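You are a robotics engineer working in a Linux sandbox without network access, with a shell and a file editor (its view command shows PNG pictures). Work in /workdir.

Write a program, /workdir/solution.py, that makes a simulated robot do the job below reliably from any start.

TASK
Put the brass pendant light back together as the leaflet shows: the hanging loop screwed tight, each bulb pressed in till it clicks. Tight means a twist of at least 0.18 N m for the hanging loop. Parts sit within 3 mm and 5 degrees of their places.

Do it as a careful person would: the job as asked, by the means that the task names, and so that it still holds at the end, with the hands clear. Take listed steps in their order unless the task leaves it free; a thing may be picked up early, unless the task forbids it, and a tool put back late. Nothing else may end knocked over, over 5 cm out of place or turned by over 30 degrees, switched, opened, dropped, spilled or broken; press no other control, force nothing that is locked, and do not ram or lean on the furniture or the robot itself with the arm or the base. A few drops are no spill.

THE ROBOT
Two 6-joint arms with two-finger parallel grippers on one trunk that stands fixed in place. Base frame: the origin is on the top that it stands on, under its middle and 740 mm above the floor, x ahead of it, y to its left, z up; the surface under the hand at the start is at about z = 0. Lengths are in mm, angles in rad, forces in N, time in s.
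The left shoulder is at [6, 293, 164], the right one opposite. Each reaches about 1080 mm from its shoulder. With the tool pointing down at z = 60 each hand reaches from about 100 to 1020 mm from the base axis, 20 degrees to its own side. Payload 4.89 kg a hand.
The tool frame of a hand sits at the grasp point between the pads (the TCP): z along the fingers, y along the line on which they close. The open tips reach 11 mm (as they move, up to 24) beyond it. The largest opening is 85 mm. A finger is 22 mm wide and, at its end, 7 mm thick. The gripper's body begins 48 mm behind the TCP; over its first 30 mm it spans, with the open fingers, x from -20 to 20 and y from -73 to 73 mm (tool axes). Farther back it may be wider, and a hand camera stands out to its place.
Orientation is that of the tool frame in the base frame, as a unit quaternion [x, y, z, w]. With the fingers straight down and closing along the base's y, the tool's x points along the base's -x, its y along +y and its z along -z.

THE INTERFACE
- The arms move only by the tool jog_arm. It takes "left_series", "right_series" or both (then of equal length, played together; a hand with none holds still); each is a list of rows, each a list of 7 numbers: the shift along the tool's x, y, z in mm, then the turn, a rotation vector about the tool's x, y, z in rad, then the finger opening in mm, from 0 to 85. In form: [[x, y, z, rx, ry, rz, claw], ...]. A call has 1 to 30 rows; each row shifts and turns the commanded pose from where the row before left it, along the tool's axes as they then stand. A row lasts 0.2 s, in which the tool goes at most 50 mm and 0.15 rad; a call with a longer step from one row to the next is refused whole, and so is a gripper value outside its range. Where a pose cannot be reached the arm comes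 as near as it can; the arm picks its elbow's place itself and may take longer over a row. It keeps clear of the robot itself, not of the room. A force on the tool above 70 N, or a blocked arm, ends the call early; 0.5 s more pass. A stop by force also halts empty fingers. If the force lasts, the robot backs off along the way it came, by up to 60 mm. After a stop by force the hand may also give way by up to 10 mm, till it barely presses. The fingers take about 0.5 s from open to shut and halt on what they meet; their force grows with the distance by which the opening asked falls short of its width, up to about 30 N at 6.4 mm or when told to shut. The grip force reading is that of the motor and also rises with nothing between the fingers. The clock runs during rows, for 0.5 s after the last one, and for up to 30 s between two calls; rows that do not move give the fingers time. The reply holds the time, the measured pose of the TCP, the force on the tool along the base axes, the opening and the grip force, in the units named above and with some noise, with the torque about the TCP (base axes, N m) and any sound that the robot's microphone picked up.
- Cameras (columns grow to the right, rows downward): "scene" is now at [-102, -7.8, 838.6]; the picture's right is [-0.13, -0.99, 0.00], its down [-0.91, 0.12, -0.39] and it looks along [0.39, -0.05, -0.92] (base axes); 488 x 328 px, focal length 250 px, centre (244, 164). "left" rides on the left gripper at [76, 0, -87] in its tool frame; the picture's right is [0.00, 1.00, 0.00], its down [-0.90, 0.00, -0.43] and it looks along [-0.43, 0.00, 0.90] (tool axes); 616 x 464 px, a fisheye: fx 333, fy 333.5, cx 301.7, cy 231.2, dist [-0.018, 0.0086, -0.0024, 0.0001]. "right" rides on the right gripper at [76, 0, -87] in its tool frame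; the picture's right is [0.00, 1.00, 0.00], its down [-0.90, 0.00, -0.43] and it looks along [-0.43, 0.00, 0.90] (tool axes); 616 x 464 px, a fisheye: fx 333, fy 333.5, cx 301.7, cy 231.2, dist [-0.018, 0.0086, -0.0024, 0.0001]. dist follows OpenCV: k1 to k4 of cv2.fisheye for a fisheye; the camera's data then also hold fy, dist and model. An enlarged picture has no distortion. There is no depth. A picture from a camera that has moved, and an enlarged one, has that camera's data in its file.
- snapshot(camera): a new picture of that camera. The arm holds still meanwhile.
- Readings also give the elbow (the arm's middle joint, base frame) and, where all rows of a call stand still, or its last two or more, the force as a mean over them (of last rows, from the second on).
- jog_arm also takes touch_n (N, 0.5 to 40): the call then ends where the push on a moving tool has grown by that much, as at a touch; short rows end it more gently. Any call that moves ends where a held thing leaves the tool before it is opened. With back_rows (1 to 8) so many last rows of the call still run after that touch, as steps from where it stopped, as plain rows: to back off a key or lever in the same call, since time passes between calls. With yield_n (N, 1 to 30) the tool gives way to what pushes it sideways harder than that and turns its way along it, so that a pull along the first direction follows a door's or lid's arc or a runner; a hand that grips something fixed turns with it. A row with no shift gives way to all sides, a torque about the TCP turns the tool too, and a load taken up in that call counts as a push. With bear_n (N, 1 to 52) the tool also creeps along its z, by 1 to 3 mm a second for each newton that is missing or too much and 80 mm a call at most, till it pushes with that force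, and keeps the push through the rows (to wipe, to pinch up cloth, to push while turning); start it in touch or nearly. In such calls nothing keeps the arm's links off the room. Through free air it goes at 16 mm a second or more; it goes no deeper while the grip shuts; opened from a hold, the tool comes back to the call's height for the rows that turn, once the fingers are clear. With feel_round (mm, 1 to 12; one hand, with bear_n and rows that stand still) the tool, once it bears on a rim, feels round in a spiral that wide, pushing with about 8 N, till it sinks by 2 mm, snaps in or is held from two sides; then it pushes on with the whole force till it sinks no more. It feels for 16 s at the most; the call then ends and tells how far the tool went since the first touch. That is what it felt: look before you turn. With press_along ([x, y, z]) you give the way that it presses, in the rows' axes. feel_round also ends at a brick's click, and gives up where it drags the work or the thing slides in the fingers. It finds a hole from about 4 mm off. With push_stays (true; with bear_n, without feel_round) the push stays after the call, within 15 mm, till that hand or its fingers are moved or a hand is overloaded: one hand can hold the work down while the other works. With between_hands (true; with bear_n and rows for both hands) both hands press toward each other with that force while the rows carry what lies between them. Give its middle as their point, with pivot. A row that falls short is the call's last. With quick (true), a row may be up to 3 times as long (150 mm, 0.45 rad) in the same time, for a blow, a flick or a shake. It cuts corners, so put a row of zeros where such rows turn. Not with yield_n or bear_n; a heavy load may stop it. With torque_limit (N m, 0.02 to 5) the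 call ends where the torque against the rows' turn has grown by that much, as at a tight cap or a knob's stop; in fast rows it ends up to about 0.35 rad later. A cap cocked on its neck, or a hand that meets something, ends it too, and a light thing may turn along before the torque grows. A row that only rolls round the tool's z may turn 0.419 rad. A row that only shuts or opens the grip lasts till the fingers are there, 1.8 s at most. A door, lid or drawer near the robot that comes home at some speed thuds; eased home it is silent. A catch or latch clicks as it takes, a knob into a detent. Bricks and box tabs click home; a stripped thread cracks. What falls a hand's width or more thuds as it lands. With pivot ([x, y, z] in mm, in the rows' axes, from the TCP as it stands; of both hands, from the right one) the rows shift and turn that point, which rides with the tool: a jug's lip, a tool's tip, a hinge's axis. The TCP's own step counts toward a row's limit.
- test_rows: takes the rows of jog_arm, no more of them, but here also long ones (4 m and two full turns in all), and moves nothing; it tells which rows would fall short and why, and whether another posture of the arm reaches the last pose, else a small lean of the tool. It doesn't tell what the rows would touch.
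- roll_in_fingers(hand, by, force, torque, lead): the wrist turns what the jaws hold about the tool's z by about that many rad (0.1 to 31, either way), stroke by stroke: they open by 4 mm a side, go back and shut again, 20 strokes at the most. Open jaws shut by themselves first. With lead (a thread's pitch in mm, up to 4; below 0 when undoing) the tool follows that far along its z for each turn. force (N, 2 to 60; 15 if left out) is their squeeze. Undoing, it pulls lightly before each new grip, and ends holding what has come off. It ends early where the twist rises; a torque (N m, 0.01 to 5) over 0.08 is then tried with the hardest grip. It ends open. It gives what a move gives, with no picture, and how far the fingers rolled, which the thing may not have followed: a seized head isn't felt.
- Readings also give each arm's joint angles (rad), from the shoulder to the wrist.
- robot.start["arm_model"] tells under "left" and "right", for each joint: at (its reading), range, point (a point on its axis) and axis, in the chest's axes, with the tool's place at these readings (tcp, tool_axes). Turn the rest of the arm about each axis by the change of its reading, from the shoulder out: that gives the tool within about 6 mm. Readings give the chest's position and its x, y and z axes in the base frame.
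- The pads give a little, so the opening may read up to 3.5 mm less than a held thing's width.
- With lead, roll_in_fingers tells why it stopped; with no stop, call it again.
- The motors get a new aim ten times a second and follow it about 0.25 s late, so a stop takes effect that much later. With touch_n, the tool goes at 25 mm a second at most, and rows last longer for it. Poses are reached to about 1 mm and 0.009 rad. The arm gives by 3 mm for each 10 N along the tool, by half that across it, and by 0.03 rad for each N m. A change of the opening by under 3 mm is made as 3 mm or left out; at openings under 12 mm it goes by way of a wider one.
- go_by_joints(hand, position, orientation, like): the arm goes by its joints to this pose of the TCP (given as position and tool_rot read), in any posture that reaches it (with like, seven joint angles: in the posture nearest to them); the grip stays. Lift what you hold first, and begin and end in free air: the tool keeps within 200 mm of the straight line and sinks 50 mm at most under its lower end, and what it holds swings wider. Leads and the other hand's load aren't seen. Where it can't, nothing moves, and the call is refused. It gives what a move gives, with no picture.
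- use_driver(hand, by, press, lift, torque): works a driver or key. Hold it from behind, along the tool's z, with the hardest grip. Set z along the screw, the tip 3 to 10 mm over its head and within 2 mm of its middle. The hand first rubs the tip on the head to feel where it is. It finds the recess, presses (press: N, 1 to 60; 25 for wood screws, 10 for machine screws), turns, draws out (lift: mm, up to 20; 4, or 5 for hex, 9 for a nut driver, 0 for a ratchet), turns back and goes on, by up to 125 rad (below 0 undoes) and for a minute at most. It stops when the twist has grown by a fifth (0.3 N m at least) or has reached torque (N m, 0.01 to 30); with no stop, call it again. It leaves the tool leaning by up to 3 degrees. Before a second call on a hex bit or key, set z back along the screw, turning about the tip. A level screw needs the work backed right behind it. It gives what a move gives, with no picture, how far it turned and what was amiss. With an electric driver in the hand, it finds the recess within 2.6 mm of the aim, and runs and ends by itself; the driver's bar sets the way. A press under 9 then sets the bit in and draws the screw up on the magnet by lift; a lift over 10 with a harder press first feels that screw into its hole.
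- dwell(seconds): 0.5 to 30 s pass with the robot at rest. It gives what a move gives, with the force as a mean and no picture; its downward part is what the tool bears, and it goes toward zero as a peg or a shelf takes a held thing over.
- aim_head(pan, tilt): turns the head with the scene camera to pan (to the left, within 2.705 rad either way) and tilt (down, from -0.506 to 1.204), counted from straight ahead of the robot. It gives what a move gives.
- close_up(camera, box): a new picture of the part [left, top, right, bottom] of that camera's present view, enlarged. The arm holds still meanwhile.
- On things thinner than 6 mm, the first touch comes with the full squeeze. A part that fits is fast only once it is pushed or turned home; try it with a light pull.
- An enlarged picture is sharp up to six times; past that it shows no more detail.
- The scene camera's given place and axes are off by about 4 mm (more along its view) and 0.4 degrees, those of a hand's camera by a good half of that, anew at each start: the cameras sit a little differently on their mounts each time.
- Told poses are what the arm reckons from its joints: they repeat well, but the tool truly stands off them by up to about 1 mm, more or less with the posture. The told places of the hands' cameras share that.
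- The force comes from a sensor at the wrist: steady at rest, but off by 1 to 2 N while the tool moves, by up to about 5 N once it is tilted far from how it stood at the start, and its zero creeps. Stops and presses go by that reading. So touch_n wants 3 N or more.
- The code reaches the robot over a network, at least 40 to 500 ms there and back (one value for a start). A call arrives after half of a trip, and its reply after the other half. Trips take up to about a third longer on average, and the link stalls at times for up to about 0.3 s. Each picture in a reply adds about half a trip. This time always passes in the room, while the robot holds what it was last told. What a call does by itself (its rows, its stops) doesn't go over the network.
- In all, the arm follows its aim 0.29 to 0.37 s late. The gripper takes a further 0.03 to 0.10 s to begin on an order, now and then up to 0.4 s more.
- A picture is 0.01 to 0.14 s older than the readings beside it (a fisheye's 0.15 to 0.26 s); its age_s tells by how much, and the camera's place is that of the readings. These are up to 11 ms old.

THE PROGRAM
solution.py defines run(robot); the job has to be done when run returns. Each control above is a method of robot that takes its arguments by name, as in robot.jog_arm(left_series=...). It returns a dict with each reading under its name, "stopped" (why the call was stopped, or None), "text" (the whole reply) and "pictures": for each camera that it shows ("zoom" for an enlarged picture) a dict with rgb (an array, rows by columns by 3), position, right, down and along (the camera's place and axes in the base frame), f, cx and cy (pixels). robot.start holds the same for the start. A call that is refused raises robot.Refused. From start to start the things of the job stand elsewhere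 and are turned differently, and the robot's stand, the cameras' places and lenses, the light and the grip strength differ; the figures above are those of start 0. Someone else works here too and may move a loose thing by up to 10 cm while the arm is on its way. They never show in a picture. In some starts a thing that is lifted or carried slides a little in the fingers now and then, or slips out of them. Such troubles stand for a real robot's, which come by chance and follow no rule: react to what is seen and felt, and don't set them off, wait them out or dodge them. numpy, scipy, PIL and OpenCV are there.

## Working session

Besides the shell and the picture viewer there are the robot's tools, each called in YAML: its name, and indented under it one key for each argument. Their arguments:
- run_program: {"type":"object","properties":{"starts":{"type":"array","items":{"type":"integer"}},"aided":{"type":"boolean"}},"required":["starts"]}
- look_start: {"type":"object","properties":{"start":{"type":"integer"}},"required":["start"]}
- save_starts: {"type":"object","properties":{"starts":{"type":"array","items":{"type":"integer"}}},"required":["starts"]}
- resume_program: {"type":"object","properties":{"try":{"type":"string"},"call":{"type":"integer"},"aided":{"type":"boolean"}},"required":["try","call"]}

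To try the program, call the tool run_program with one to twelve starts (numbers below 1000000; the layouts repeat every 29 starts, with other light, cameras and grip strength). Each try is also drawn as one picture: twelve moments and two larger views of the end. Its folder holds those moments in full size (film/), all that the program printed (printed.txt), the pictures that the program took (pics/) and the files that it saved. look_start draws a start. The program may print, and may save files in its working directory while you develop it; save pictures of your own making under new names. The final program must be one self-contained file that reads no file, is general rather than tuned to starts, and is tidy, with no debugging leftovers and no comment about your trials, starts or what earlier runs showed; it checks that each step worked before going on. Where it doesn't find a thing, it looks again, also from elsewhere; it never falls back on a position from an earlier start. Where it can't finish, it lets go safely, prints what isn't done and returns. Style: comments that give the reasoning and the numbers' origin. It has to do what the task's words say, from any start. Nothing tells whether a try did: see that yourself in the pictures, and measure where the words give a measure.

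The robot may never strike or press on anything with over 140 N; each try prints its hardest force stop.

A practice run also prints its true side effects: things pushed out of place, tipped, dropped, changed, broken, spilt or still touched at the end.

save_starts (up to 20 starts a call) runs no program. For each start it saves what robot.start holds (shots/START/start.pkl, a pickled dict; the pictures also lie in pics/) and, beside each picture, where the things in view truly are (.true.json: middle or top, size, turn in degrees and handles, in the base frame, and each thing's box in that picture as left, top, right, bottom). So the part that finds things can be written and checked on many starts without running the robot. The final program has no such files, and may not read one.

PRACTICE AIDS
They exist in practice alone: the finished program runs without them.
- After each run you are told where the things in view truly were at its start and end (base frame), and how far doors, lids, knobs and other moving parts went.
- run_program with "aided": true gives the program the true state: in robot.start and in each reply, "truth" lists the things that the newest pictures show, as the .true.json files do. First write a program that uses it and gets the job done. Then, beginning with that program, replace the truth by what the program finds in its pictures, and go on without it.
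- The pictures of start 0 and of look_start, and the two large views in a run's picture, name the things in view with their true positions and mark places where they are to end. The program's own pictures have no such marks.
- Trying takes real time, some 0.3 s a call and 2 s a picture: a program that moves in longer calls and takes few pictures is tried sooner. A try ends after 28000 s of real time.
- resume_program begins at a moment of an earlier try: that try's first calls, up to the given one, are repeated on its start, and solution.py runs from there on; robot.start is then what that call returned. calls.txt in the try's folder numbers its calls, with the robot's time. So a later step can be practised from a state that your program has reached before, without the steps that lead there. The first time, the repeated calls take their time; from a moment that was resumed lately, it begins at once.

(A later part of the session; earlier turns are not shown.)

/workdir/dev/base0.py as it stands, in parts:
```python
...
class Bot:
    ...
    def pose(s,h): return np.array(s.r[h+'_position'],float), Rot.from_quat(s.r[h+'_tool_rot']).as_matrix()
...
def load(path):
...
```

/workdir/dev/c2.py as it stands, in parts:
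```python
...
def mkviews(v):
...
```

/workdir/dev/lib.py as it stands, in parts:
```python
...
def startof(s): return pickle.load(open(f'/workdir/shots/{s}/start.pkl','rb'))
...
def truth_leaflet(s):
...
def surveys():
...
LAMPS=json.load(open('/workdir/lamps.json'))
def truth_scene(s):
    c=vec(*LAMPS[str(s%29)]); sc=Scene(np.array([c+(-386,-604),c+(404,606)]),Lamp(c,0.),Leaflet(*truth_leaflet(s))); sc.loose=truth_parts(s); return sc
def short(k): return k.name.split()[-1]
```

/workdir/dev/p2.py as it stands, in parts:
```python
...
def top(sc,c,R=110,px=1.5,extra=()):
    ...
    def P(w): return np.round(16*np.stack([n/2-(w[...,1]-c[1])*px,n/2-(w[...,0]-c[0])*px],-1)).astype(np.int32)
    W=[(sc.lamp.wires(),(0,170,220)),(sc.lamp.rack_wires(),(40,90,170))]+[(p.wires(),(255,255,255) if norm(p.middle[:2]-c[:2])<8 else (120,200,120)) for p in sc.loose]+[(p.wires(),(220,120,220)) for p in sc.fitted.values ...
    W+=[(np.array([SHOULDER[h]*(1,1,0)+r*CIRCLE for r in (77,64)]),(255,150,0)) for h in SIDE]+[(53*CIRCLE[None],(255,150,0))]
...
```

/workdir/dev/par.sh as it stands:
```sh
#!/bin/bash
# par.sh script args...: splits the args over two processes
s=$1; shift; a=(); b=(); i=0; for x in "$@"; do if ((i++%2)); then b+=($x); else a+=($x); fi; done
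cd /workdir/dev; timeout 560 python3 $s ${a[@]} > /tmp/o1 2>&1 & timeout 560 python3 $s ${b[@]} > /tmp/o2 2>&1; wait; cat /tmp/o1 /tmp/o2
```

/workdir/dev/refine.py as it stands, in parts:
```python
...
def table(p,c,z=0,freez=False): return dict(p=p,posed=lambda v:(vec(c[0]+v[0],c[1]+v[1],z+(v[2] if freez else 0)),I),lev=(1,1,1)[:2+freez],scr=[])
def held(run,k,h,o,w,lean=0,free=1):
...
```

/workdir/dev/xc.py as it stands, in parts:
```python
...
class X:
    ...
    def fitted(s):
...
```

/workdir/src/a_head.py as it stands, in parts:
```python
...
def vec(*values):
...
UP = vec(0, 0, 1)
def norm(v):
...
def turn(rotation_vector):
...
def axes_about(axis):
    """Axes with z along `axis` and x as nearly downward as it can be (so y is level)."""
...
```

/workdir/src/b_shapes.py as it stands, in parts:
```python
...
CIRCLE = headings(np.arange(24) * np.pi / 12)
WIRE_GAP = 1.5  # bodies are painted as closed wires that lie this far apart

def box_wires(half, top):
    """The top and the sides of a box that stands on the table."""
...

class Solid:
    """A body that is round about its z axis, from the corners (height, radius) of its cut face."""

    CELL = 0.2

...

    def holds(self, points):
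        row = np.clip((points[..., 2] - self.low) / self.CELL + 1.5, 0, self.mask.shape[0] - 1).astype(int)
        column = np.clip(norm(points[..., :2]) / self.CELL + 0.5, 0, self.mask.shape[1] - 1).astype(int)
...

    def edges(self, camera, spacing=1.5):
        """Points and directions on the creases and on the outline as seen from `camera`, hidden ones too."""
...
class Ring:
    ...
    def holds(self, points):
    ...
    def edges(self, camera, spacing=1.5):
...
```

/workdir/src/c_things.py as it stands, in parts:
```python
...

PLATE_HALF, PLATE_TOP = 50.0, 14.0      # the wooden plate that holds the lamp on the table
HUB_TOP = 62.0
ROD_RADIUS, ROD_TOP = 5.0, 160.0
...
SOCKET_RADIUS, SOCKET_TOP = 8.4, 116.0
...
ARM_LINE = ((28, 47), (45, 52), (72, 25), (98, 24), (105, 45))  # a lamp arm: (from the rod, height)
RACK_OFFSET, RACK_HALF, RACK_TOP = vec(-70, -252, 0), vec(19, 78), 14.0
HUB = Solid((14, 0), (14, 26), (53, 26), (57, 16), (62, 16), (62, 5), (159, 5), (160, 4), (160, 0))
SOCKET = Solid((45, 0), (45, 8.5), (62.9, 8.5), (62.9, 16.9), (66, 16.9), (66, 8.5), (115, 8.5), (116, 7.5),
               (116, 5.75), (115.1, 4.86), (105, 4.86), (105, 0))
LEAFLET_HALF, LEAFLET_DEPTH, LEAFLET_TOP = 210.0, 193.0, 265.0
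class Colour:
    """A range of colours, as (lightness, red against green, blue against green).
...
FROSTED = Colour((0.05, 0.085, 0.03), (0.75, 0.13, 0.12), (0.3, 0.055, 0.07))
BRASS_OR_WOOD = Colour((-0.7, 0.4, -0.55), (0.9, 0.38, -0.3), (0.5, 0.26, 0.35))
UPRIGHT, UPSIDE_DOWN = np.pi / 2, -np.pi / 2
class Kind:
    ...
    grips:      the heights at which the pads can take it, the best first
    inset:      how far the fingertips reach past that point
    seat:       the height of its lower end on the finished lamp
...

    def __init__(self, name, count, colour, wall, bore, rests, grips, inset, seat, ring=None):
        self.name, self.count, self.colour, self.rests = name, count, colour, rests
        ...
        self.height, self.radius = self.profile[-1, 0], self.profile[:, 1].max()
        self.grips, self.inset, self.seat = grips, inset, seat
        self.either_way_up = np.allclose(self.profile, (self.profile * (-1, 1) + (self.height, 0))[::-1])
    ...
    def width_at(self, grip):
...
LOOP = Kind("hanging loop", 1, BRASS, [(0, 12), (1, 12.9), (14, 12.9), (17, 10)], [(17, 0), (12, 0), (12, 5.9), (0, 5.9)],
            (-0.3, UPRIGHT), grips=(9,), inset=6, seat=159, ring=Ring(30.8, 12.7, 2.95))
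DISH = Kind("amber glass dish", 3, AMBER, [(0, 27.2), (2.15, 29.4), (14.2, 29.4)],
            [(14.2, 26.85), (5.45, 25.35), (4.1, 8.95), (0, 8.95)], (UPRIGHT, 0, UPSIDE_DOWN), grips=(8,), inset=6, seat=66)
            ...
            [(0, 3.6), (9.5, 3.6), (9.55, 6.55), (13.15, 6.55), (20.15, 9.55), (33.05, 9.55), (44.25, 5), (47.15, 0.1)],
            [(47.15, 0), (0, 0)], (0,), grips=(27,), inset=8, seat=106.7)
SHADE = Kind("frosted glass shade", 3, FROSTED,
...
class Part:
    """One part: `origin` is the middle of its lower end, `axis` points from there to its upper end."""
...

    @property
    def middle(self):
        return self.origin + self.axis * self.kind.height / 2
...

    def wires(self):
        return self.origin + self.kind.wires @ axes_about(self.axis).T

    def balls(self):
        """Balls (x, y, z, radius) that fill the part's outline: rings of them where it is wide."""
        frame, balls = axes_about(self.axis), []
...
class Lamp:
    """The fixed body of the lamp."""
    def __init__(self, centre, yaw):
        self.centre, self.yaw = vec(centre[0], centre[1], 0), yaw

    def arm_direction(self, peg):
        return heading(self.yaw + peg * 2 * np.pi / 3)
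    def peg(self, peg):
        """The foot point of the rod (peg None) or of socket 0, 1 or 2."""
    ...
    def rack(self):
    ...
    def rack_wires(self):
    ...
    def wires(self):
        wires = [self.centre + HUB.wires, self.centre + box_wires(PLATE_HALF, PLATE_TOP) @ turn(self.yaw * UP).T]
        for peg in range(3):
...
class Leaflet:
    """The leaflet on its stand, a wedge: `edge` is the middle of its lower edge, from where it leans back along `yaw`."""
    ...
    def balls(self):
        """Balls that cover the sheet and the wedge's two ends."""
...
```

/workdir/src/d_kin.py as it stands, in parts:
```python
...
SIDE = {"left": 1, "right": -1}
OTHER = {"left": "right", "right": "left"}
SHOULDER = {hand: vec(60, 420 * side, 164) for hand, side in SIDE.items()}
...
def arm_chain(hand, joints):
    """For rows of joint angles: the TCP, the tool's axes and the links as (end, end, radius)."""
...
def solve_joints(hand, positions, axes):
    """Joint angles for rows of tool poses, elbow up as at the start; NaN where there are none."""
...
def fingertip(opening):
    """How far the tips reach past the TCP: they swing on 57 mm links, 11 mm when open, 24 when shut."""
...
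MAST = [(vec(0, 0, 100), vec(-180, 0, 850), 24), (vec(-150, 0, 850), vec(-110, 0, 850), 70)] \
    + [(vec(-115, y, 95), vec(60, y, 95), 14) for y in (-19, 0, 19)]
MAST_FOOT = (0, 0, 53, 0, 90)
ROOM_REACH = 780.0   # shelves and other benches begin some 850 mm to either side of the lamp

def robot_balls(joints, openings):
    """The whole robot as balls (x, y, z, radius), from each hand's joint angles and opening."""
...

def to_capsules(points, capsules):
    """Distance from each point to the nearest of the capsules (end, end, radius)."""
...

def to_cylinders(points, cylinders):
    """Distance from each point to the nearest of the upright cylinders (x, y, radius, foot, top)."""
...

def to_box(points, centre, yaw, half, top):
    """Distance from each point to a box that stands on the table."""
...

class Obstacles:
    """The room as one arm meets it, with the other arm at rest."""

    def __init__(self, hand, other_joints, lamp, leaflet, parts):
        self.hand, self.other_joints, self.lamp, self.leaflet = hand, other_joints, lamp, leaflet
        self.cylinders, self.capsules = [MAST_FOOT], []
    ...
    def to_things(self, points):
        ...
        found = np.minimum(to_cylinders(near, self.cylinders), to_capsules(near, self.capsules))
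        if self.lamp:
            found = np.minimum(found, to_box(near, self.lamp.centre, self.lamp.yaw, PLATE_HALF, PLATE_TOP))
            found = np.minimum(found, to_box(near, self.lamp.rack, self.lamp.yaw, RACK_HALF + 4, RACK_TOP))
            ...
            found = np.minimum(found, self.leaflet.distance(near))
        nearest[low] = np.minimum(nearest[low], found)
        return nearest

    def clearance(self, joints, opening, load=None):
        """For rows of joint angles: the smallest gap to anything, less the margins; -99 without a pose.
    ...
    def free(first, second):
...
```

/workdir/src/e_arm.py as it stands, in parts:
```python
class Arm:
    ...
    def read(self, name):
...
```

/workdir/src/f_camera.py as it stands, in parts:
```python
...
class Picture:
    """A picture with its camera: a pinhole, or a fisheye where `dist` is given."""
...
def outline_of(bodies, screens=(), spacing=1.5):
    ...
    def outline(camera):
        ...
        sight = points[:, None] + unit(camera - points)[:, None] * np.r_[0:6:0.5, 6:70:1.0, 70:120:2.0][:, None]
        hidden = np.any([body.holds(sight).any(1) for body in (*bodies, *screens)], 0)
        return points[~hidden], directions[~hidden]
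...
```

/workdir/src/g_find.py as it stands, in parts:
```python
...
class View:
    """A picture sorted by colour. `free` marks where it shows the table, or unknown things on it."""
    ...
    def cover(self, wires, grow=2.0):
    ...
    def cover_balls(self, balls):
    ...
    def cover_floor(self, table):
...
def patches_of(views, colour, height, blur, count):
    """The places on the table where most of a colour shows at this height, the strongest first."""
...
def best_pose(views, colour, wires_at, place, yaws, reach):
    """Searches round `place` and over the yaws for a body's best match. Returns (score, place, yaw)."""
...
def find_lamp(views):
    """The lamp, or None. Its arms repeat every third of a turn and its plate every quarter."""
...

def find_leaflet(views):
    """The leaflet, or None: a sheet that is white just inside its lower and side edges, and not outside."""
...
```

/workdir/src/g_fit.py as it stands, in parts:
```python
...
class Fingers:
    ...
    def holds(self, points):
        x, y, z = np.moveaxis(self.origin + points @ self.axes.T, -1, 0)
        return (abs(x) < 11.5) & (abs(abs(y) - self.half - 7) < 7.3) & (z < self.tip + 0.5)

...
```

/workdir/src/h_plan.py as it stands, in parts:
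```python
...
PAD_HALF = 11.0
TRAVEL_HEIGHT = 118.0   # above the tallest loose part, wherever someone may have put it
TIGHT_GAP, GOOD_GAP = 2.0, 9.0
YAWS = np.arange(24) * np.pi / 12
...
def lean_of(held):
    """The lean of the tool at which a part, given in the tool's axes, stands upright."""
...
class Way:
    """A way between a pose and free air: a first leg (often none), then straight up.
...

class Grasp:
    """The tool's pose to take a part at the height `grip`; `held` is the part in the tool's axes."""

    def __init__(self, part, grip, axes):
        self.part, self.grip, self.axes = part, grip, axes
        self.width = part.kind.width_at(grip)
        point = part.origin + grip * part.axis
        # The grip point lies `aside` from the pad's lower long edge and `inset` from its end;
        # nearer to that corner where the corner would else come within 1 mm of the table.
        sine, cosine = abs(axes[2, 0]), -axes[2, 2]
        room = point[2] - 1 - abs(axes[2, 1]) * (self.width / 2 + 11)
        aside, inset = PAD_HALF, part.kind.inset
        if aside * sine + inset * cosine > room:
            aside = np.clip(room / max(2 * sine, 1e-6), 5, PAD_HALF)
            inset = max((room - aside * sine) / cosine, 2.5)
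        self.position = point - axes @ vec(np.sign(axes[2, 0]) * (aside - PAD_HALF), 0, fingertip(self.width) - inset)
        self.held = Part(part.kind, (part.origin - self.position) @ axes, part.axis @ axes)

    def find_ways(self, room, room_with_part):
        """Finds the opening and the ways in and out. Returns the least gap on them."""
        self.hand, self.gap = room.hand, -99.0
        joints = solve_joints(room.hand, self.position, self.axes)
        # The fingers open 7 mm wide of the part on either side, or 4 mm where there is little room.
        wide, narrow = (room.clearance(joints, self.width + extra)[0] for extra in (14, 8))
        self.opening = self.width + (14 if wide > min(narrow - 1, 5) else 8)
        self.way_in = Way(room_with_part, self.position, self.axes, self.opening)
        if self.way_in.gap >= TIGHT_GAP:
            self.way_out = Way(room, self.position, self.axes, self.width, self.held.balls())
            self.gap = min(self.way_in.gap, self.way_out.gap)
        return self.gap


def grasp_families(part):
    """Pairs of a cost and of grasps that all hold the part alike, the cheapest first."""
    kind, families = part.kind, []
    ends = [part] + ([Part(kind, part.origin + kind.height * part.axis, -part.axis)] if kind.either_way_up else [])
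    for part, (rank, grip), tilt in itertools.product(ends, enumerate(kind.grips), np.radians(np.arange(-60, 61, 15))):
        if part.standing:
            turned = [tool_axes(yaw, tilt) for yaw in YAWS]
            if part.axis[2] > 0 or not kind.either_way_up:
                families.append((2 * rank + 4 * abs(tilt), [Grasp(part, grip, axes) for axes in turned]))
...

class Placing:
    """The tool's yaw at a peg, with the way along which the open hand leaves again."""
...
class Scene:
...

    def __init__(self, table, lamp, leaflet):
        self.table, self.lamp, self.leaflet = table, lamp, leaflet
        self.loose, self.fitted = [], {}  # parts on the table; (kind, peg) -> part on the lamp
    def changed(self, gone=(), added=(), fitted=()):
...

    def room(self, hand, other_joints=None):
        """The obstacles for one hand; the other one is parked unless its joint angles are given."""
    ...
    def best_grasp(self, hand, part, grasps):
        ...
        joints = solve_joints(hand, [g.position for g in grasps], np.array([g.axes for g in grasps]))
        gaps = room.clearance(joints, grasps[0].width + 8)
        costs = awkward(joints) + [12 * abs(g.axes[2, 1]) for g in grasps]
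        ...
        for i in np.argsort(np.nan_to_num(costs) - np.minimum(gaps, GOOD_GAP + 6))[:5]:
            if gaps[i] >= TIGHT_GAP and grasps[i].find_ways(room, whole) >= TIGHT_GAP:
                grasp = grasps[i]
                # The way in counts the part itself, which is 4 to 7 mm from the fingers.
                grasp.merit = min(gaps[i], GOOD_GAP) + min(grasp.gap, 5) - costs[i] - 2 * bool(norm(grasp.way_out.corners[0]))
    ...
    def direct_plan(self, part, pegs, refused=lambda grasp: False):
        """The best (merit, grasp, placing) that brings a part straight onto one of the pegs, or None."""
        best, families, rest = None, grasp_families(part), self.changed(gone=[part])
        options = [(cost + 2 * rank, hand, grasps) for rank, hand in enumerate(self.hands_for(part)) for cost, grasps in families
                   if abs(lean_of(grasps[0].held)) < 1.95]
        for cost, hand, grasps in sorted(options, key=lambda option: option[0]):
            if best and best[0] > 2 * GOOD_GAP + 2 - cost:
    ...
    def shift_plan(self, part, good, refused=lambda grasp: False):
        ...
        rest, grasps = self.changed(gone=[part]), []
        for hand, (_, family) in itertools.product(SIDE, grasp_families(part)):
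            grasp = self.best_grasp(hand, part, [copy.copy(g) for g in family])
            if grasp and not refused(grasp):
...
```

View /tmp/a.png

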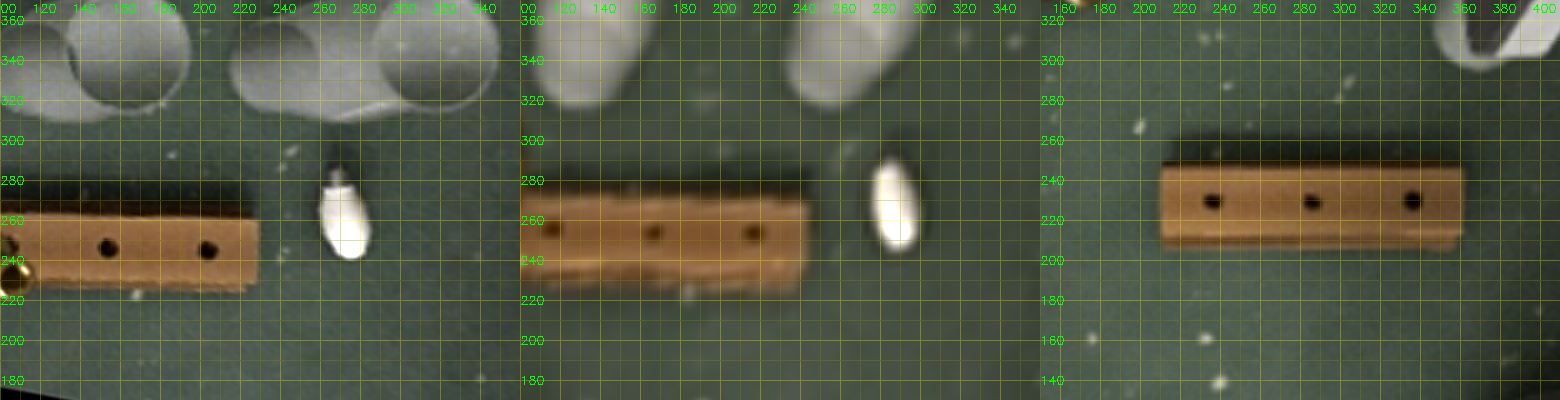

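```bash
cd /workdir; python3 - <<'E'
import pickle,glob
for d in ('runs/018_start10','runs/018_start15'):
    st,log=pickle.load(open(d+'/survey.pkl','rb'))
    print([t for l in log for t in l[3] if 'rack' in t['name']][:1], set(t['name'] for l in log for t in l[3]))
E
python3 - <<'E'
p='/workdir/src/c_things.py'; s=open(p).read()
a=s.index("    @property\n    def rack(self)"); b=s.index("    def wires(self):\n        wires = [self.centre + HUB")
s=s[:a]+s[b:]
s=s.replace("RACK_OFFSET, RACK_HALF, RACK_TOP = vec(-70, -252, 0), vec(19, 78), 14.0","RACK_HALF, RACK_TOP = vec(17, 75), 14.0")
s=s.replace("self.centre + box_wires(PLATE_HALF, PLATE_TOP) @ turn(self.yaw * UP).T]","self.plate.wires()]")
s=s.replace("        self.centre, self.yaw = vec(centre[0], centre[1], 0), yaw\n","        self.centre, self.yaw = vec(centre[0], centre[1], 0), yaw\n        self.plate = Box(self.centre, yaw, PLATE_HALF, PLATE_TOP)\n")
s=s.replace("PLATE_HALF, PLATE_TOP = 50.0, 14.0      #","PLATE_HALF, PLATE_TOP = vec(50, 50), 14.0  #")
open(p,'w').write(s)
p='/workdir/src/b_shapes.py'; s=open(p).read()
a=s.index("def box_wires"); b=s.index("class Solid:")
s=s[:a]+s[b:]
s=s.rstrip()+'''


class Box:
    """A box that stands on the table."""

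    def __init__(self, centre, yaw, half, top):
        self.centre, self.axes, self.half, self.top = centre, turn(yaw * UP), half, top

    def distance(self, points):
        local = (points - self.centre) @ self.axes
        over = np.concatenate([abs(local[:, :2]) - self.half, local[:, 2:] - self.top], 1)
        return norm(np.maximum(over, 0)) + np.minimum(over.max(1), 0)

    def wires(self):
        square, half = np.clip(2 * CIRCLE, -1, 1), self.half - WIRE_GAP / 2
        top = [square * (*(half - inset), 0) + self.top * UP for inset in np.arange(0, half.min(), WIRE_GAP)]
        sides = [square * (*half, 0) + height * UP for height in np.arange(0, self.top, WIRE_GAP)]
        return self.centre + np.array(top + sides) @ self.axes.T


'''
open(p,'w').write(s)
p='/workdir/src/d_kin.py'; s=open(p).read()
a=s.index("def to_box"); b=s.index("class Obstacles:")
s=s[:a]+s[b:]
a=s.index("        if self.lamp:\n            found"); b=s.index("        nearest[low] =")
s=s[:a]+"        for block in self.blocks:\n            found = np.minimum(found, block.distance(near))\n"+s[b:]
s=s.replace("def __init__(self, hand, other_joints, lamp, leaflet, parts):","def __init__(self, hand, other_joints, lamp, blocks, parts):")
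s=s.replace("self.hand, self.other_joints, self.lamp, self.leaflet = hand, other_joints, lamp, leaflet","self.hand, self.other_joints, self.lamp = hand, other_joints, lamp\n        self.blocks = list(blocks) + ([lamp.plate] if lamp else [])")
open(p,'w').write(s)
p='/workdir/src/h_plan.py'; s=open(p).read()
s=s.replace("def __init__(self, table, lamp, leaflet):\n        self.table, self.lamp, self.leaflet = table, lamp, leaflet","def __init__(self, table, lamp, blocks):\n        self.table, self.lamp, self.blocks = table, lamp, blocks  # blocks: the leaflet and the rack")
s=s.replace("self.leaflet","self.blocks")
open(p,'w').write(s)
p='/workdir/src/g_find.py'; s=open(p).read()
s=s.replace('''def find_leaflet(''','''def find_rack(views):
    """The wooden rack that the bulbs came from, or None."""
    score, place, yaw = max((best_pose(views, WOOD, lambda at, yaw: Box(at, yaw, RACK_HALF, RACK_TOP).wires(), place,
                                       np.arange(-9, 9) * np.pi / 18, 40) for place in patches_of(views, WOOD, RACK_TOP, 22, 5)),
                            key=lambda pose: pose[0], default=(0, None, None))
    print('rack',round(score,2),end=' ')
    return Box(place, yaw, RACK_HALF, RACK_TOP) if score > 0.45 else None


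def find_leaflet(''')
open(p,'w').write(s)
p='/workdir/src/c_things.py'; s=open(p).read()
s=s.replace("BRASS_OR_WOOD =","WOOD = Colour((-0.5, 0.47, -0.36), (0.8, 0.42, -0.24), (0.5, 0.14, 0.17))\nBRASS_OR_WOOD =")
open(p,'w').write(s)
E
cat > dev/c4.py <<'E'
from c2 import *
SV=dict(surveys())
for s in map(int,sys.argv[1:]):
    st=startof(s); r=st; J={g:np.delete(r[g+'_joint angles'],2) for g in SIDE}
    views=mkviews(SV[s]) if s in SV else [View(Picture(st['pictures'][c]),robot_balls(J,{g:85 for g in SIDE})) for c in ('left','right','scene')]
    e,y=truth_leaflet(s); lf=Leaflet(e,y); c=vec(*LAMPS[str(s)])
    for w in views: w.cover_balls(lf.balls()); w.cover_floor([c+(-386,-604),c+(404,606)])
    lamp=find_lamp(views)
    for w in views: w.cover(lamp.wires(),4)
    print(s,end=' '); rack=find_rack(views); ry=rack and np.arctan2(rack.axes[1,0],rack.axes[0,0])
    print(lamp.centre[:2].round(),round(lamp.yaw,2),rack and ((rack.centre-lamp.centre)[:2].round(),round(ry,2)))
    json.dump([*lamp.centre[:2],lamp.yaw]+([*rack.centre[:2],ry] if rack else []),open(f'/tmp/fix{s}.json','w'))
E
dev/par.sh c4.py $(seq 0 28) | sort -n
```

```text
[{'name': 'bulb rack', 'centre': [230.0, -285.0, 7.0], 'size': [150.0, 44.0, 13.0], 'yaw': -90.0, 'tilt': 0, 'foot_top_z': [0.0, 13.0]}] {'candle sleeve', 'leaflet', 'frosted glass shade', 'brass collar', 'bulb rack', 'hanging loop', 'amber glass dish', 'candle bulb', 'blue glass column'}
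[{'name': 'bulb rack', 'centre': [230.0, -285.0, 7.0], 'size': [150.0, 44.0, 13.0], 'yaw': -90.0, 'tilt': 0, 'foot_top_z': [0.0, 13.0]}] {'candle sleeve', 'leaflet', 'frosted glass shade', 'brass collar', 'bulb rack', 'hanging loop', 'amber glass dish', 'candle bulb', 'blue glass column'}
0 rack 0.69 [249. -80.] 0.0 (array([ -70., -258.]), np.float64(0.01))
1 rack 0.72 [198. -30.] 0.0 (array([ -71., -257.]), np.float64(0.02))
2 rack 0.8 [ 298. -130.] 0.0 (array([ -70., -256.]), np.float64(0.02))
3 rack 0.75 [298.  69.] 0.0 (array([ -70., -254.]), np.float64(0.02))
4 rack 0.75 [ 298. -130.] 0.0 (array([ -70., -255.]), np.float64(0.02))
5 rack 0.71 [249. -80.] 0.0 (array([ -69., -256.]), np.float64(0.02))
6 rack 0.79 [ 298. -129.] 0.0 (array([ -70., -255.]), np.float64(0.02))
7 rack 0.75 [298.  19.] 0.0 (array([ -70., -256.]), np.float64(0.0))
8 rack 0.75 [298.  70.] 0.0 (array([ -70., -256.]), np.float64(0.02))
9 rack 0.77 [300. -31.] 0.0 (array([ -69., -254.]), np.float64(0.02))
10 rack 0.76 [301. -29.] 0.0 (array([ -70., -255.]), np.float64(0.01))
11 rack 0.71 [ 297. -134.] -0.05 (array([ -67., -244.]), np.float64(0.04))
12 rack 0.74 [300.  70.] 0.0 (array([ -69., -258.]), np.float64(0.0))
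13 rack 0.76 [200.  19.] 0.0 (array([ -72., -253.]), np.float64(-0.01))
14 rack 0.71 [301.  71.] 0.0 (array([ -71., -254.]), np.float64(0.0))
15 rack 0.77 [300. -30.] 0.0 (array([ -71., -256.]), np.float64(-0.01))
16 rack 0.67 [306. 122.] 0.03 (array([ -66., -252.]), np.float64(0.0))
17 rack 0.14 [ 301. -127.] 0.0 None
18 rack 0 [ 302. -131.] 0.0 None
19 rack 0.73 [ 302. -129.] -0.03 (array([ -66., -259.]), np.float64(-0.01))
20 rack 0.64 [246. -30.] 0.0 (array([ -66., -253.]), np.float64(-0.06))
21 rack 0.77 [296. 118.] 0.0 (array([ -71., -254.]), np.float64(0.0))
22 rack 0.73 [300. -31.] 0.0 (array([ -70., -252.]), np.float64(0.01))
23 rack 0.68 [307.  26.] 0.03 (array([ -75., -254.]), np.float64(-0.03))
24 rack 0.8 [298.  68.] 0.0 (array([ -70., -255.]), np.float64(-0.02))
25 rack 0.74 [297. -30.] 0.0 (array([ -71., -254.]), np.float64(0.01))
26 rack 0.14 [251. -78.] 0.0 None
27 rack 0.76 [301.  21.] 0.0 (array([ -54., -175.]), np.float64(-0.04))
28 rack 0.7 [306.  68.] -0.05 (array([-146., -220.]), np.float64(-0.06))
```

```bash
cd /workdir; sed -i 's/RACK_HALF, RACK_TOP = vec(17, 75), 14.0/RACK_HALF, RACK_TOP = vec(22, 75), 13.0/' src/c_things.py; sed -i "/print('rack'/d" src/g_find.py
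python3 - <<'E'
p='/workdir/dev/lib.py'; s=open(p).read()
s=s.replace("Lamp(c,0.),Leaflet(*truth_leaflet(s)))","Lamp(c,0.),[Leaflet(*truth_leaflet(s)),Box(vec(*(c+{27:(-54,-175),28:(-140,-222)}.get(s%29,(-70,-255))),0),0.,RACK_HALF,RACK_TOP)])")
open(p,'w').write(s)
p='/workdir/dev/p2.py'; s=open(p).read()
s=s.replace("sc.lamp.rack_wires()","sc.blocks[1].wires()"); open(p,'w').write(s)
p='/workdir/src/h_plan.py'; s=open(p).read()
a=s.index("class Grasp:"); b=s.index("class Placing:")
s=s[:a]+'''class Grasp:
    """The tool's pose to take a part by a point; `held` is the part in the tool's axes.

    width: how wide the part is there; inset: how far the fingertips are to reach past the point
    """

    def __init__(self, part, point, width, inset, axes):
        self.part, self.width, self.axes = part, width, axes
        # The point lies `aside` from the pad's lower long edge and `inset` from its end;
        # nearer to that corner where the corner would else come within 1 mm of the table.
        sine, cosine = abs(axes[2, 0]), -axes[2, 2]
        room, aside = point[2] - 1 - abs(axes[2, 1]) * (width / 2 + 11), PAD_HALF
        if aside * sine + inset * cosine > room:
            aside = np.clip(room / max(2 * sine, 1e-6), 5, PAD_HALF)
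            inset = max((room - aside * sine) / cosine, 2.5)
        self.position = point - axes @ vec(np.sign(axes[2, 0]) * (aside - PAD_HALF), 0, fingertip(width) - inset)
        self.held = Part(part.kind, (part.origin - self.position) @ axes, part.axis @ axes)

    def find_ways(self, room, room_with_part):
        """Finds the opening and the ways in and out. Returns the least gap on them."""
        self.hand, self.gap = room.hand, -99.0
        joints = solve_joints(room.hand, self.position, self.axes)
        # The fingers open 7 mm wide of the part on either side, or 3 mm where there is little room.
        wide, narrow = (room.clearance(joints, self.width + extra)[0] for extra in (14, 6))
        self.opening = self.width + (14 if wide > min(narrow - 1, 5) else 6)
        # The part itself is an obstacle on the way in, unless one finger is meant to go inside it.
        inside = abs(self.held.middle[1]) > 10
        self.way_in = Way(room if inside else room_with_part, self.position, self.axes, self.opening,
                          legs=[-25 * self.axes[:, 2]] if inside else None)
        if self.way_in.gap >= TIGHT_GAP:
            self.way_out = Way(room, self.position, self.axes, self.width, self.held.balls())
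            self.gap = min(self.way_in.gap, self.way_out.gap)
        return self.gap


TILTS = np.radians(np.arange(-60, 61, 15))


def round_grasps(part, grip, width, tilt):
    """Lists of grasps across the part's axis; all in one list hold it alike."""
    point, inset = part.origin + grip * part.axis, part.kind.inset
    if part.standing:
        return [[Grasp(part, point, width, inset, tool_axes(yaw, tilt)) for yaw in YAWS]]
    return [[Grasp(part, point, width, inset, turn(roll * part.axis) @ tool_axes(yaw, tilt)) for roll in (0, -0.15, 0.15, -0.3, 0.3)]
            for yaw in np.arctan2(part.axis[1], part.axis[0]) + vec(0, np.pi)]


def fitting_grasps(part):
    """Pairs of a cost and of grasps with which a part can go straight onto its peg."""
    kind, families = part.kind, []
    ends = [part] + ([Part(kind, part.origin + kind.height * part.axis, -part.axis)] if kind.either_way_up else [])
    for end, (rank, grip), tilt in itertools.product(ends, enumerate(kind.grips), TILTS):
        for grasps in round_grasps(end, grip, kind.width_at(grip), tilt):
            lean = abs(lean_of(grasps[0].held))
            if lean < 1.95:
                # For a lying part half way is best: the hand then leans as much at the lamp as at the table.
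                families.append((2 * rank + (4 * lean if part.standing else 2 * abs(lean - np.pi / 4)), grasps))
    return families


def shifting_grasps(part):
    """Pairs of a cost and of grasps that are good enough to move a part on the table, also out of a corner."""
    kind, families = part.kind, []
    for tilt in TILTS:
        cost = 3 * abs(tilt)
        for grip in kind.grips:
            families += [(cost, grasps) for grasps in round_grasps(part, grip, kind.width_at(grip), tilt)]
        if not part.standing:
            for grip, width in kind.end_grips:
                families += [(cost + 3, grasps) for grasps in round_grasps(part, grip, width, tilt)]
            if kind.height < 60:
                across = np.arctan2(part.axis[1], part.axis[0]) + np.pi / 2
                families += [(cost + 4, [Grasp(part, part.middle, kind.height, 7, tool_axes(yaw, tilt))])
                             for yaw in (across, across + np.pi)]
        elif kind is DISH and part.axis[2] > 0 and abs(tilt) < 0.3:
            # By its wall, with one finger in the cup, where a flat pad bridges 2.4 mm of the curve.
            families += [(cost + 4, [Grasp(part, part.origin + 11 * UP + side * 27 * axes[:, 1], 5.5, 4, axes)
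                                     for axes in (tool_axes(yaw, tilt) for yaw in YAWS)]) for side in (-1, 1)]
    return families


'''+s[b:]
s=s.replace('''        best, families, rest = None, grasp_families(part), self.changed(gone=[part])
        options = [(cost + 2 * rank, hand, grasps) for rank, hand in enumerate(self.hands_for(part)) for cost, grasps in families
                   if abs(lean_of(grasps[0].held)) < 1.95]
''','''        best, families, rest = None, fitting_grasps(part), self.changed(gone=[part])
        options = [(cost + 2 * rank, hand, grasps) for rank, hand in enumerate(self.hands_for(part)) for cost, grasps in families]
''')
s=s.replace('''            if gaps[i] >= TIGHT_GAP and grasps[i].find_ways(room, whole) >= TIGHT_GAP:
                grasp = grasps[i]
''','''            grasp = copy.copy(grasps[i])
            if gaps[i] >= TIGHT_GAP and grasp.find_ways(room, whole) >= TIGHT_GAP:
''').replace("grasps[0].width + 8)","grasps[0].width + 6)").replace("TIGHT_GAP, GOOD_GAP = 2.0, 9.0","TIGHT_GAP, GOOD_GAP = 1.5, 9.0")
s=s.replace("itertools.product(SIDE, grasp_families(part))","itertools.product(SIDE, shifting_grasps(part))").replace("[copy.copy(g) for g in family]","family")
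open(p,'w').write(s)
p='/workdir/src/c_things.py'; s=open(p).read()
s=s.replace("seat, ring=None):","seat, end_grips=(), ring=None):").replace("self.grips, self.inset, self.seat = grips, inset, seat","self.grips, self.end_grips, self.inset, self.seat = grips, end_grips, inset, seat")
s=s.replace("    inset:      how far","    end_grips:  (height, width) for pads that overlap only one of its ends, enough to move it when it lies\n    inset:      how far")
s=s.replace("seat=159, ring","seat=159, end_grips=((37, 31.3),), ring").replace("seat=106.7)","seat=106.7, end_grips=((2, 13.1), (17, 19.1), (37, 19.1)))")
open(p,'w').write(s)
E
cat > dev/p3.py <<'E'
from lib import *
C=[(10,233,-27),(11,221,-184),(13,181,-53),(13,113,-9),(15,292,-110),(15,173,-392),(16,223,31),(19,206,-265),(20,245,-98),(21,234,130),(25,256,-179),(26,183,-208),(27,262,-276),(7,233,73),(4,164,-264),(4,209,-85)]
for i in map(int,sys.argv[1:]):
    s,x,y=C[i]; sc=truth_scene(s); p=min(sc.loose,key=lambda p:norm(p.middle[:2]-(x,y))); o=[]; t=time.time()
    for h in SIDE:
        for c,f in shifting_grasps(p):
            g=sc.best_grasp(h,p,f)
            if g: o.append((g.merit-c,f"{h[0]} w{g.width:.0f} t{np.degrees(np.arccos(-g.axes[2,2])):.0f} in{g.way_in.gap:.1f} out{g.way_out.gap:.1f} m{g.merit-c:.0f}"))
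    print(s,short(p.kind),len(o),[b for a,b in sorted(o)[::-1][:3]],round(time.time()-t))
E
dev/par.sh p3.py $(seq 0 15) | sort -n
```

```text
4 bulb 53 ['l w19 t17 in5.6 out13.7 m11', 'l w19 t31 in5.7 out16.0 m11', 'l w19 t17 in5.6 out11.2 m10'] 6
4 bulb 9 ['r w19 t17 in5.6 out12.0 m10', 'r w19 t17 in5.6 out20.7 m7', 'r w13 t17 in2.3 out14.7 m5'] 2
7 bulb 25 ['r w19 t15 in5.9 out5.0 m8', 'l w19 t15 in5.9 out5.0 m8', 'r w13 t15 in2.9 out5.0 m8'] 15
10 loop 0 [] 1
11 bulb 3 ['r w19 t34 in3.6 out5.5 m-0', 'l w19 t34 in3.6 out4.1 m-1', 'l w19 t34 in3.6 out5.5 m-1'] 2
13 bulb 6 ['l w19 t23 in4.3 out5.8 m2', 'r w13 t9 in2.4 out3.9 m1', 'r w19 t23 in4.3 out5.8 m1'] 3
13 sleeve 6 ['l w24 t30 in3.4 out3.0 m3', 'r w24 t30 in3.4 out3.0 m3', 'l w24 t45 in2.9 out3.4 m2'] 6
15 bulb 10 ['r w13 t34 in3.3 out13.8 m3', 'r w13 t34 in3.3 out13.8 m3', 'r w47 t45 in2.3 out11.7 m3'] 3
15 dish 8 ['r w6 t0 in10.2 out3.5 m8', 'r w6 t15 in10.0 out4.3 m8', 'l w6 t0 in10.2 out3.5 m8'] 7
16 bulb 0 [] 2
19 bulb 6 ['r w19 t23 in5.4 out6.8 m7', 'r w19 t23 in5.4 out13.4 m7', 'r w19 t17 in5.6 out9.4 m6'] 2
20 bulb 0 [] 2
21 bulb 8 ['r w19 t31 in1.7 out4.4 m-2', 'r w19 t17 in1.8 out4.3 m-2', 'l w19 t17 in1.8 out4.3 m-2'] 3
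25 bulb 53 ['r w13 t30 in3.0 out19.3 m7', 'r w13 t15 in2.9 out9.2 m7', 'l w13 t15 in2.9 out9.2 m7'] 8
26 bulb 1 ['r w13 t9 in2.4 out5.1 m2'] 2
27 bulb 12 ['r w19 t17 in5.6 out10.6 m10', 'r w19 t9 in5.5 out14.9 m9', 'l w19 t17 in5.6 out10.3 m6'] 3
```

```bash
cd /workdir; python3 - <<'E'
p='/workdir/src/b_shapes.py'; s=open(p).read()
a=s.index("    CELL = 0.2"); b=s.index("    def edges(self, camera, spacing=1.5):")
s=s[:a]+'''    CELL, MARGIN = 0.2, 75.0

    def __init__(self, *corners):
        self.corners = np.array(corners, float)
        self.wires = np.array([height * UP + max(radius - WIRE_GAP / 2, 0) * CIRCLE
                               for start, end in zip(self.corners, np.roll(self.corners, -1, 0))
                               for height, radius in np.linspace(start, end, int(norm(end - start) / WIRE_GAP) + 1, False)])
        # The distance from the body is kept as a table over height and radius.
        self.low = self.corners[:, 0].min() - self.MARGIN
        cells = np.round((self.corners[:, ::-1] - vec(0, self.low)) / self.CELL).astype(np.int32)
        body = cv2.fillPoly(np.zeros(cells.max(0)[::-1] + int(self.MARGIN / self.CELL), np.uint8), [cells], 1)
        outside, inside = (cv2.distanceTransform(mask, cv2.DIST_L2, cv2.DIST_MASK_PRECISE) for mask in (1 - body, body))
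        self.distances = self.CELL * (outside - np.maximum(inside - 1, 0))

    def distance(self, points):
        """How far points lie outside the body, up to MARGIN; below 0 inside."""
        row = np.clip((points[..., 2] - self.low) / self.CELL + 0.5, 0, self.distances.shape[0] - 1)
        column = np.minimum(np.hypot(points[..., 0], points[..., 1]) / self.CELL + 0.5, self.distances.shape[1] - 1)
        return self.distances[row.astype(int), column.astype(int)]

'''+s[b:]
s=s.replace('''    def holds(self, points):
        return np.hypot(norm((points - self.middle)[..., 1:]) - self.radius, points[..., 0]) < self.tube - 0.3''','''    def distance(self, points):
        return np.hypot(norm((points - self.middle)[..., 1:]) - self.radius, points[..., 0]) - self.tube''')
s=s.rstrip()+'''


class Placed:
    """Bodies at a place in the room."""

    def __init__(self, bodies, origin, axes=np.eye(3)):
        self.bodies, self.origin, self.axes = bodies, origin, axes

    def distance(self, points):
        found = np.full(len(points), Solid.MARGIN)
        near = (abs(points[:, 0] - self.origin[0]) < 180) & (abs(points[:, 1] - self.origin[1]) < 180)
        if near.any():
            local = (points[near] - self.origin) @ self.axes
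            found[near] = np.min([body.distance(local) for body in self.bodies], 0)
        return found


'''
open(p,'w').write(s)
p='/workdir/src/f_camera.py'; s=open(p).read()
s=s.replace("hidden = np.any([body.holds(sight).any(1) for body in (*bodies, *screens)], 0)","# A line of sight that only grazes a surface counts as free.\n        hidden = np.any([(body.distance(sight) < -0.15).any(1) for body in (*bodies, *screens)], 0)")
open(p,'w').write(s)
p='/workdir/src/g_fit.py'; s=open(p).read()
s=s.replace("def holds(self, points):","def distance(self, points):").replace("return (abs(x) < 11.5) & (abs(abs(y) - self.half - 7) < 7.3) & (z < self.tip + 0.5)","return np.max([abs(x) - 11.7, abs(abs(y) - self.half - 7) - 7.5, z - self.tip - 0.7], 0)")
open(p,'w').write(s)
p='/workdir/src/c_things.py'; s=open(p).read()
s=s.replace("    def balls(self):\n        \"\"\"Balls (x, y, z, radius) that fill","    def distance(self, points):\n        return Placed(self.kind.bodies, self.origin, axes_about(self.axis)).distance(points)\n\n    def balls(self):\n        \"\"\"Balls (x, y, z, radius) that fill")
s=s.replace('''    def wires(self):
        wires = [self.centre + HUB.wires, self.plate.wires()]
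        for peg in range(3):
            line = [self.centre + reach * self.arm_direction(peg) + height * UP for reach, height in ARM_LINE]
            wires += [self.peg(peg) + SOCKET.wires]
            wires += [np.linspace(start, end, 20)[:, None] + 3.5 * CIRCLE for start, end in zip(line, line[1:])]
        return np.vstack(wires)
''','''    def tubes(self):
        """The three bent arms as (end, end, radius)."""
        lines = [[self.centre + reach * self.arm_direction(peg) + height * UP for reach, height in ARM_LINE] for peg in range(3)]
        return [(start, end, TUBE_RADIUS) for line in lines for start, end in zip(line, line[1:])]

    def wires(self):
        return np.vstack([self.centre + HUB.wires, self.plate.wires()] + [self.peg(peg) + SOCKET.wires for peg in range(3)]
                         + [np.linspace(start, end, 20)[:, None] + (radius - 1) * CIRCLE for start, end, radius in self.tubes()])

    def distance(self, points):
        found = np.full(len(points), Solid.MARGIN)
        near = (norm(points[:, :2] - self.centre[:2]) < ARM_REACH + 95) & (points[:, 2] < ROD_TOP + 75)
        points = points[near]
        found[near] = np.min([HUB.distance(points - self.centre), self.plate.distance(points), to_capsules(points, self.tubes())]
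                             + [SOCKET.distance(points - self.peg(peg)) for peg in range(3)], 0)
        return found
''')
a=s.index("HUB_TOP = 62.0"); b=s.index("RACK_HALF")
s=s[:a]+'''ROD_TOP, SOCKET_TOP = 160.0, 116.0
ARM_REACH, TUBE_RADIUS = 105.0, 4.5        # from the rod to each of the three sockets
ARM_LINE = ((28, 47), (45, 52), (72, 25), (98, 24), (105, 45))  # a lamp arm: (from the rod, height)
'''+s[b:]
open(p,'w').write(s)
p='/workdir/src/d_kin.py'; s=open(p).read()
a=s.index("def to_capsules"); b=s.index("def to_cylinders"); caps=s[a:b]
c=s.index("class Obstacles:"); d=s.index("    def clearance(self")
s=s[:a]+'''class Obstacles:
    """The room as one arm meets it, with the other arm at rest. Each of the `things` tells its distance from points."""

    def __init__(self, hand, other_joints, things, middle=0.0):
        self.hand, self.things, self.middle = hand, list(things) + ROBOT_FEET, middle
        position, axes, links = arm_chain(OTHER[hand], other_joints)
        self.other_arm = [(start[0], end[0], radius) for start, end, radius in links]
        self.other_arm += [(position[0] + axes[0] @ vec(*start), position[0] + axes[0] @ vec(*end), radius)
                           for start, end, radius in (((0, -50, -5), (0, 50, -5), 30), ((0, -55, -60), (0, 55, -60), 35),
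                                                      ((-40, 0, -100), (82, 0, -100), 26))]

    def to_things(self, points):
        """Distance from points to the things on the table and to the camera mast."""
        nearest = to_capsules(points, MAST)
        low = points[:, 2] < LEAFLET_TOP + Solid.MARGIN
        near = points[low]
        nearest[low] = np.minimum(nearest[low], np.min([thing.distance(near) for thing in self.things], 0))
        return nearest

'''+s[d:]
s=s.replace("MAST_FOOT = (0, 0, 53, 0, 90)\n","ROBOT_FEET = [Placed([Solid((0, 0), (0, radius), (top, radius), (top, 0))], place * (1, 1, 0))\n              for place, radius, top in ((0 * UP, 53, 90), (SHOULDER[\"left\"], 77, 35), (SHOULDER[\"right\"], 77, 35))]\n")
s=s.replace('''        if self.lamp:
            robot = np.minimum(robot, ROOM_REACH - (abs(points[..., 1] - self.lamp.centre[1]) + radii).max(1))''','''        robot = np.minimum(robot, ROOM_REACH - (abs(points[..., 1] - self.middle) + radii).max(1))''')
open(p,'w').write(s)
p='/workdir/src/b_shapes.py'; s=open(p).read()
s=s.replace("class Solid:",caps+"class Solid:",1); open(p,'w').write(s)
p='/workdir/src/h_plan.py'; s=open(p).read()
s=s.replace("return Obstacles(hand, other_joints, self.lamp, self.blocks, self.loose + list(self.fitted.values()))","return Obstacles(hand, other_joints, [self.lamp, *self.blocks, *self.loose, *self.fitted.values()], self.lamp.centre[1])")
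s=s.replace('''            others = Obstacles(hand, room.other_joints, None, self.blocks, self.loose)
            if (others.to_things(seated.balls()[:, :3]) - seated.balls()[:, 3]).min() < TIGHT_GAP:
                continue
''','''            if self.in_the_way(kind, peg):
                continue
''')
s=s.replace('''    def room(self''','''    def in_the_way(self, kind, peg):
        """The loose parts that stand too close to where a part is to come down."""
        points = self.seated(kind, peg).wires()[::3].reshape(-1, 3)
        return [part for part in self.loose if part.distance(points).min() < 5]

    def room(self''')
s=s.replace('''        # The part itself is an obstacle on the way in, unless one finger is meant to go inside it.
        inside = abs(self.held.middle[1]) > 10
        self.way_in = Way(room if inside else room_with_part, self.position, self.axes, self.opening,
                          legs=[-25 * self.axes[:, 2]] if inside else None)
''','''        self.way_in = Way(room_with_part, self.position, self.axes, self.opening)
''')
open(p,'w').write(s)
E
dev/par.sh p3.py $(seq 0 15) | sort -n
```

```text
4 bulb 11 ['r w19 t17 in3.8 out3.8 m4', 'r w47 t15 in3.8 out3.8 m2', 'r w47 t15 in3.8 out3.8 m1'] 2
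4 bulb 73 ['l w19 t15 in3.8 out3.8 m7', 'l w19 t30 in3.8 out3.8 m6', 'r w19 t15 in3.8 out3.8 m6'] 8
7 bulb 25 ['r w13 t0 in3.8 out3.8 m4', 'l w13 t0 in3.8 out3.8 m4', 'r w19 t15 in3.8 out3.8 m4'] 12
10 loop 4 ['r w46 t15 in3.8 out3.8 m2', 'l w46 t15 in3.8 out3.8 m2', 'l w46 t30 in3.8 out3.4 m0'] 1
11 bulb 7 ['r w19 t34 in2.3 out3.8 m1', 'l w19 t34 in2.3 out3.8 m-0', 'r w19 t34 in3.8 out3.8 m-1'] 1
13 bulb 6 ['r w13 t9 in3.0 out3.8 m2', 'r w19 t17 in2.2 out2.4 m1', 'l w19 t23 in3.8 out3.8 m-2'] 3
13 sleeve 8 ['l w24 t30 in3.8 out3.5 m4', 'r w24 t30 in3.8 out3.5 m3', 'l w24 t45 in2.9 out3.8 m2'] 5
15 bulb 12 ['r w13 t46 in3.8 out3.8 m-0', 'r w47 t45 in3.8 out3.8 m-1', 'r w13 t34 in3.8 out3.8 m-1'] 2
15 dish 4 ['r w6 t0 in2.5 out3.6 m2', 'l w6 t0 in2.5 out3.8 m2', 'l w6 t0 in2.5 out3.8 m2'] 3
16 bulb 2 ['r w47 t15 in3.3 out3.7 m-1', 'l w47 t15 in3.3 out3.7 m-1'] 2
19 bulb 6 ['r w19 t23 in3.8 out3.8 m3', 'r w19 t23 in3.8 out3.8 m1', 'r w19 t23 in3.8 out3.8 m0'] 1
20 bulb 6 ['l w19 t23 in2.6 out2.6 m-2', 'r w19 t23 in2.6 out2.6 m-2', 'l w19 t34 in2.9 out3.8 m-2'] 2
21 bulb 10 ['r w19 t31 in2.8 out3.8 m-1', 'l w19 t31 in2.8 out3.8 m-1', 'r w19 t17 in1.8 out3.8 m-2'] 2
25 bulb 59 ['r w19 t45 in3.8 out3.8 m5', 'l w19 t45 in3.8 out3.8 m5', 'r w13 t15 in3.8 out3.8 m4'] 14
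26 bulb 1 ['r w13 t9 in3.8 out3.8 m2'] 1
27 bulb 15 ['r w19 t9 in3.8 out3.8 m6', 'r w19 t0 in3.5 out3.5 m4', 'r w19 t23 in3.8 out3.8 m3'] 2
```

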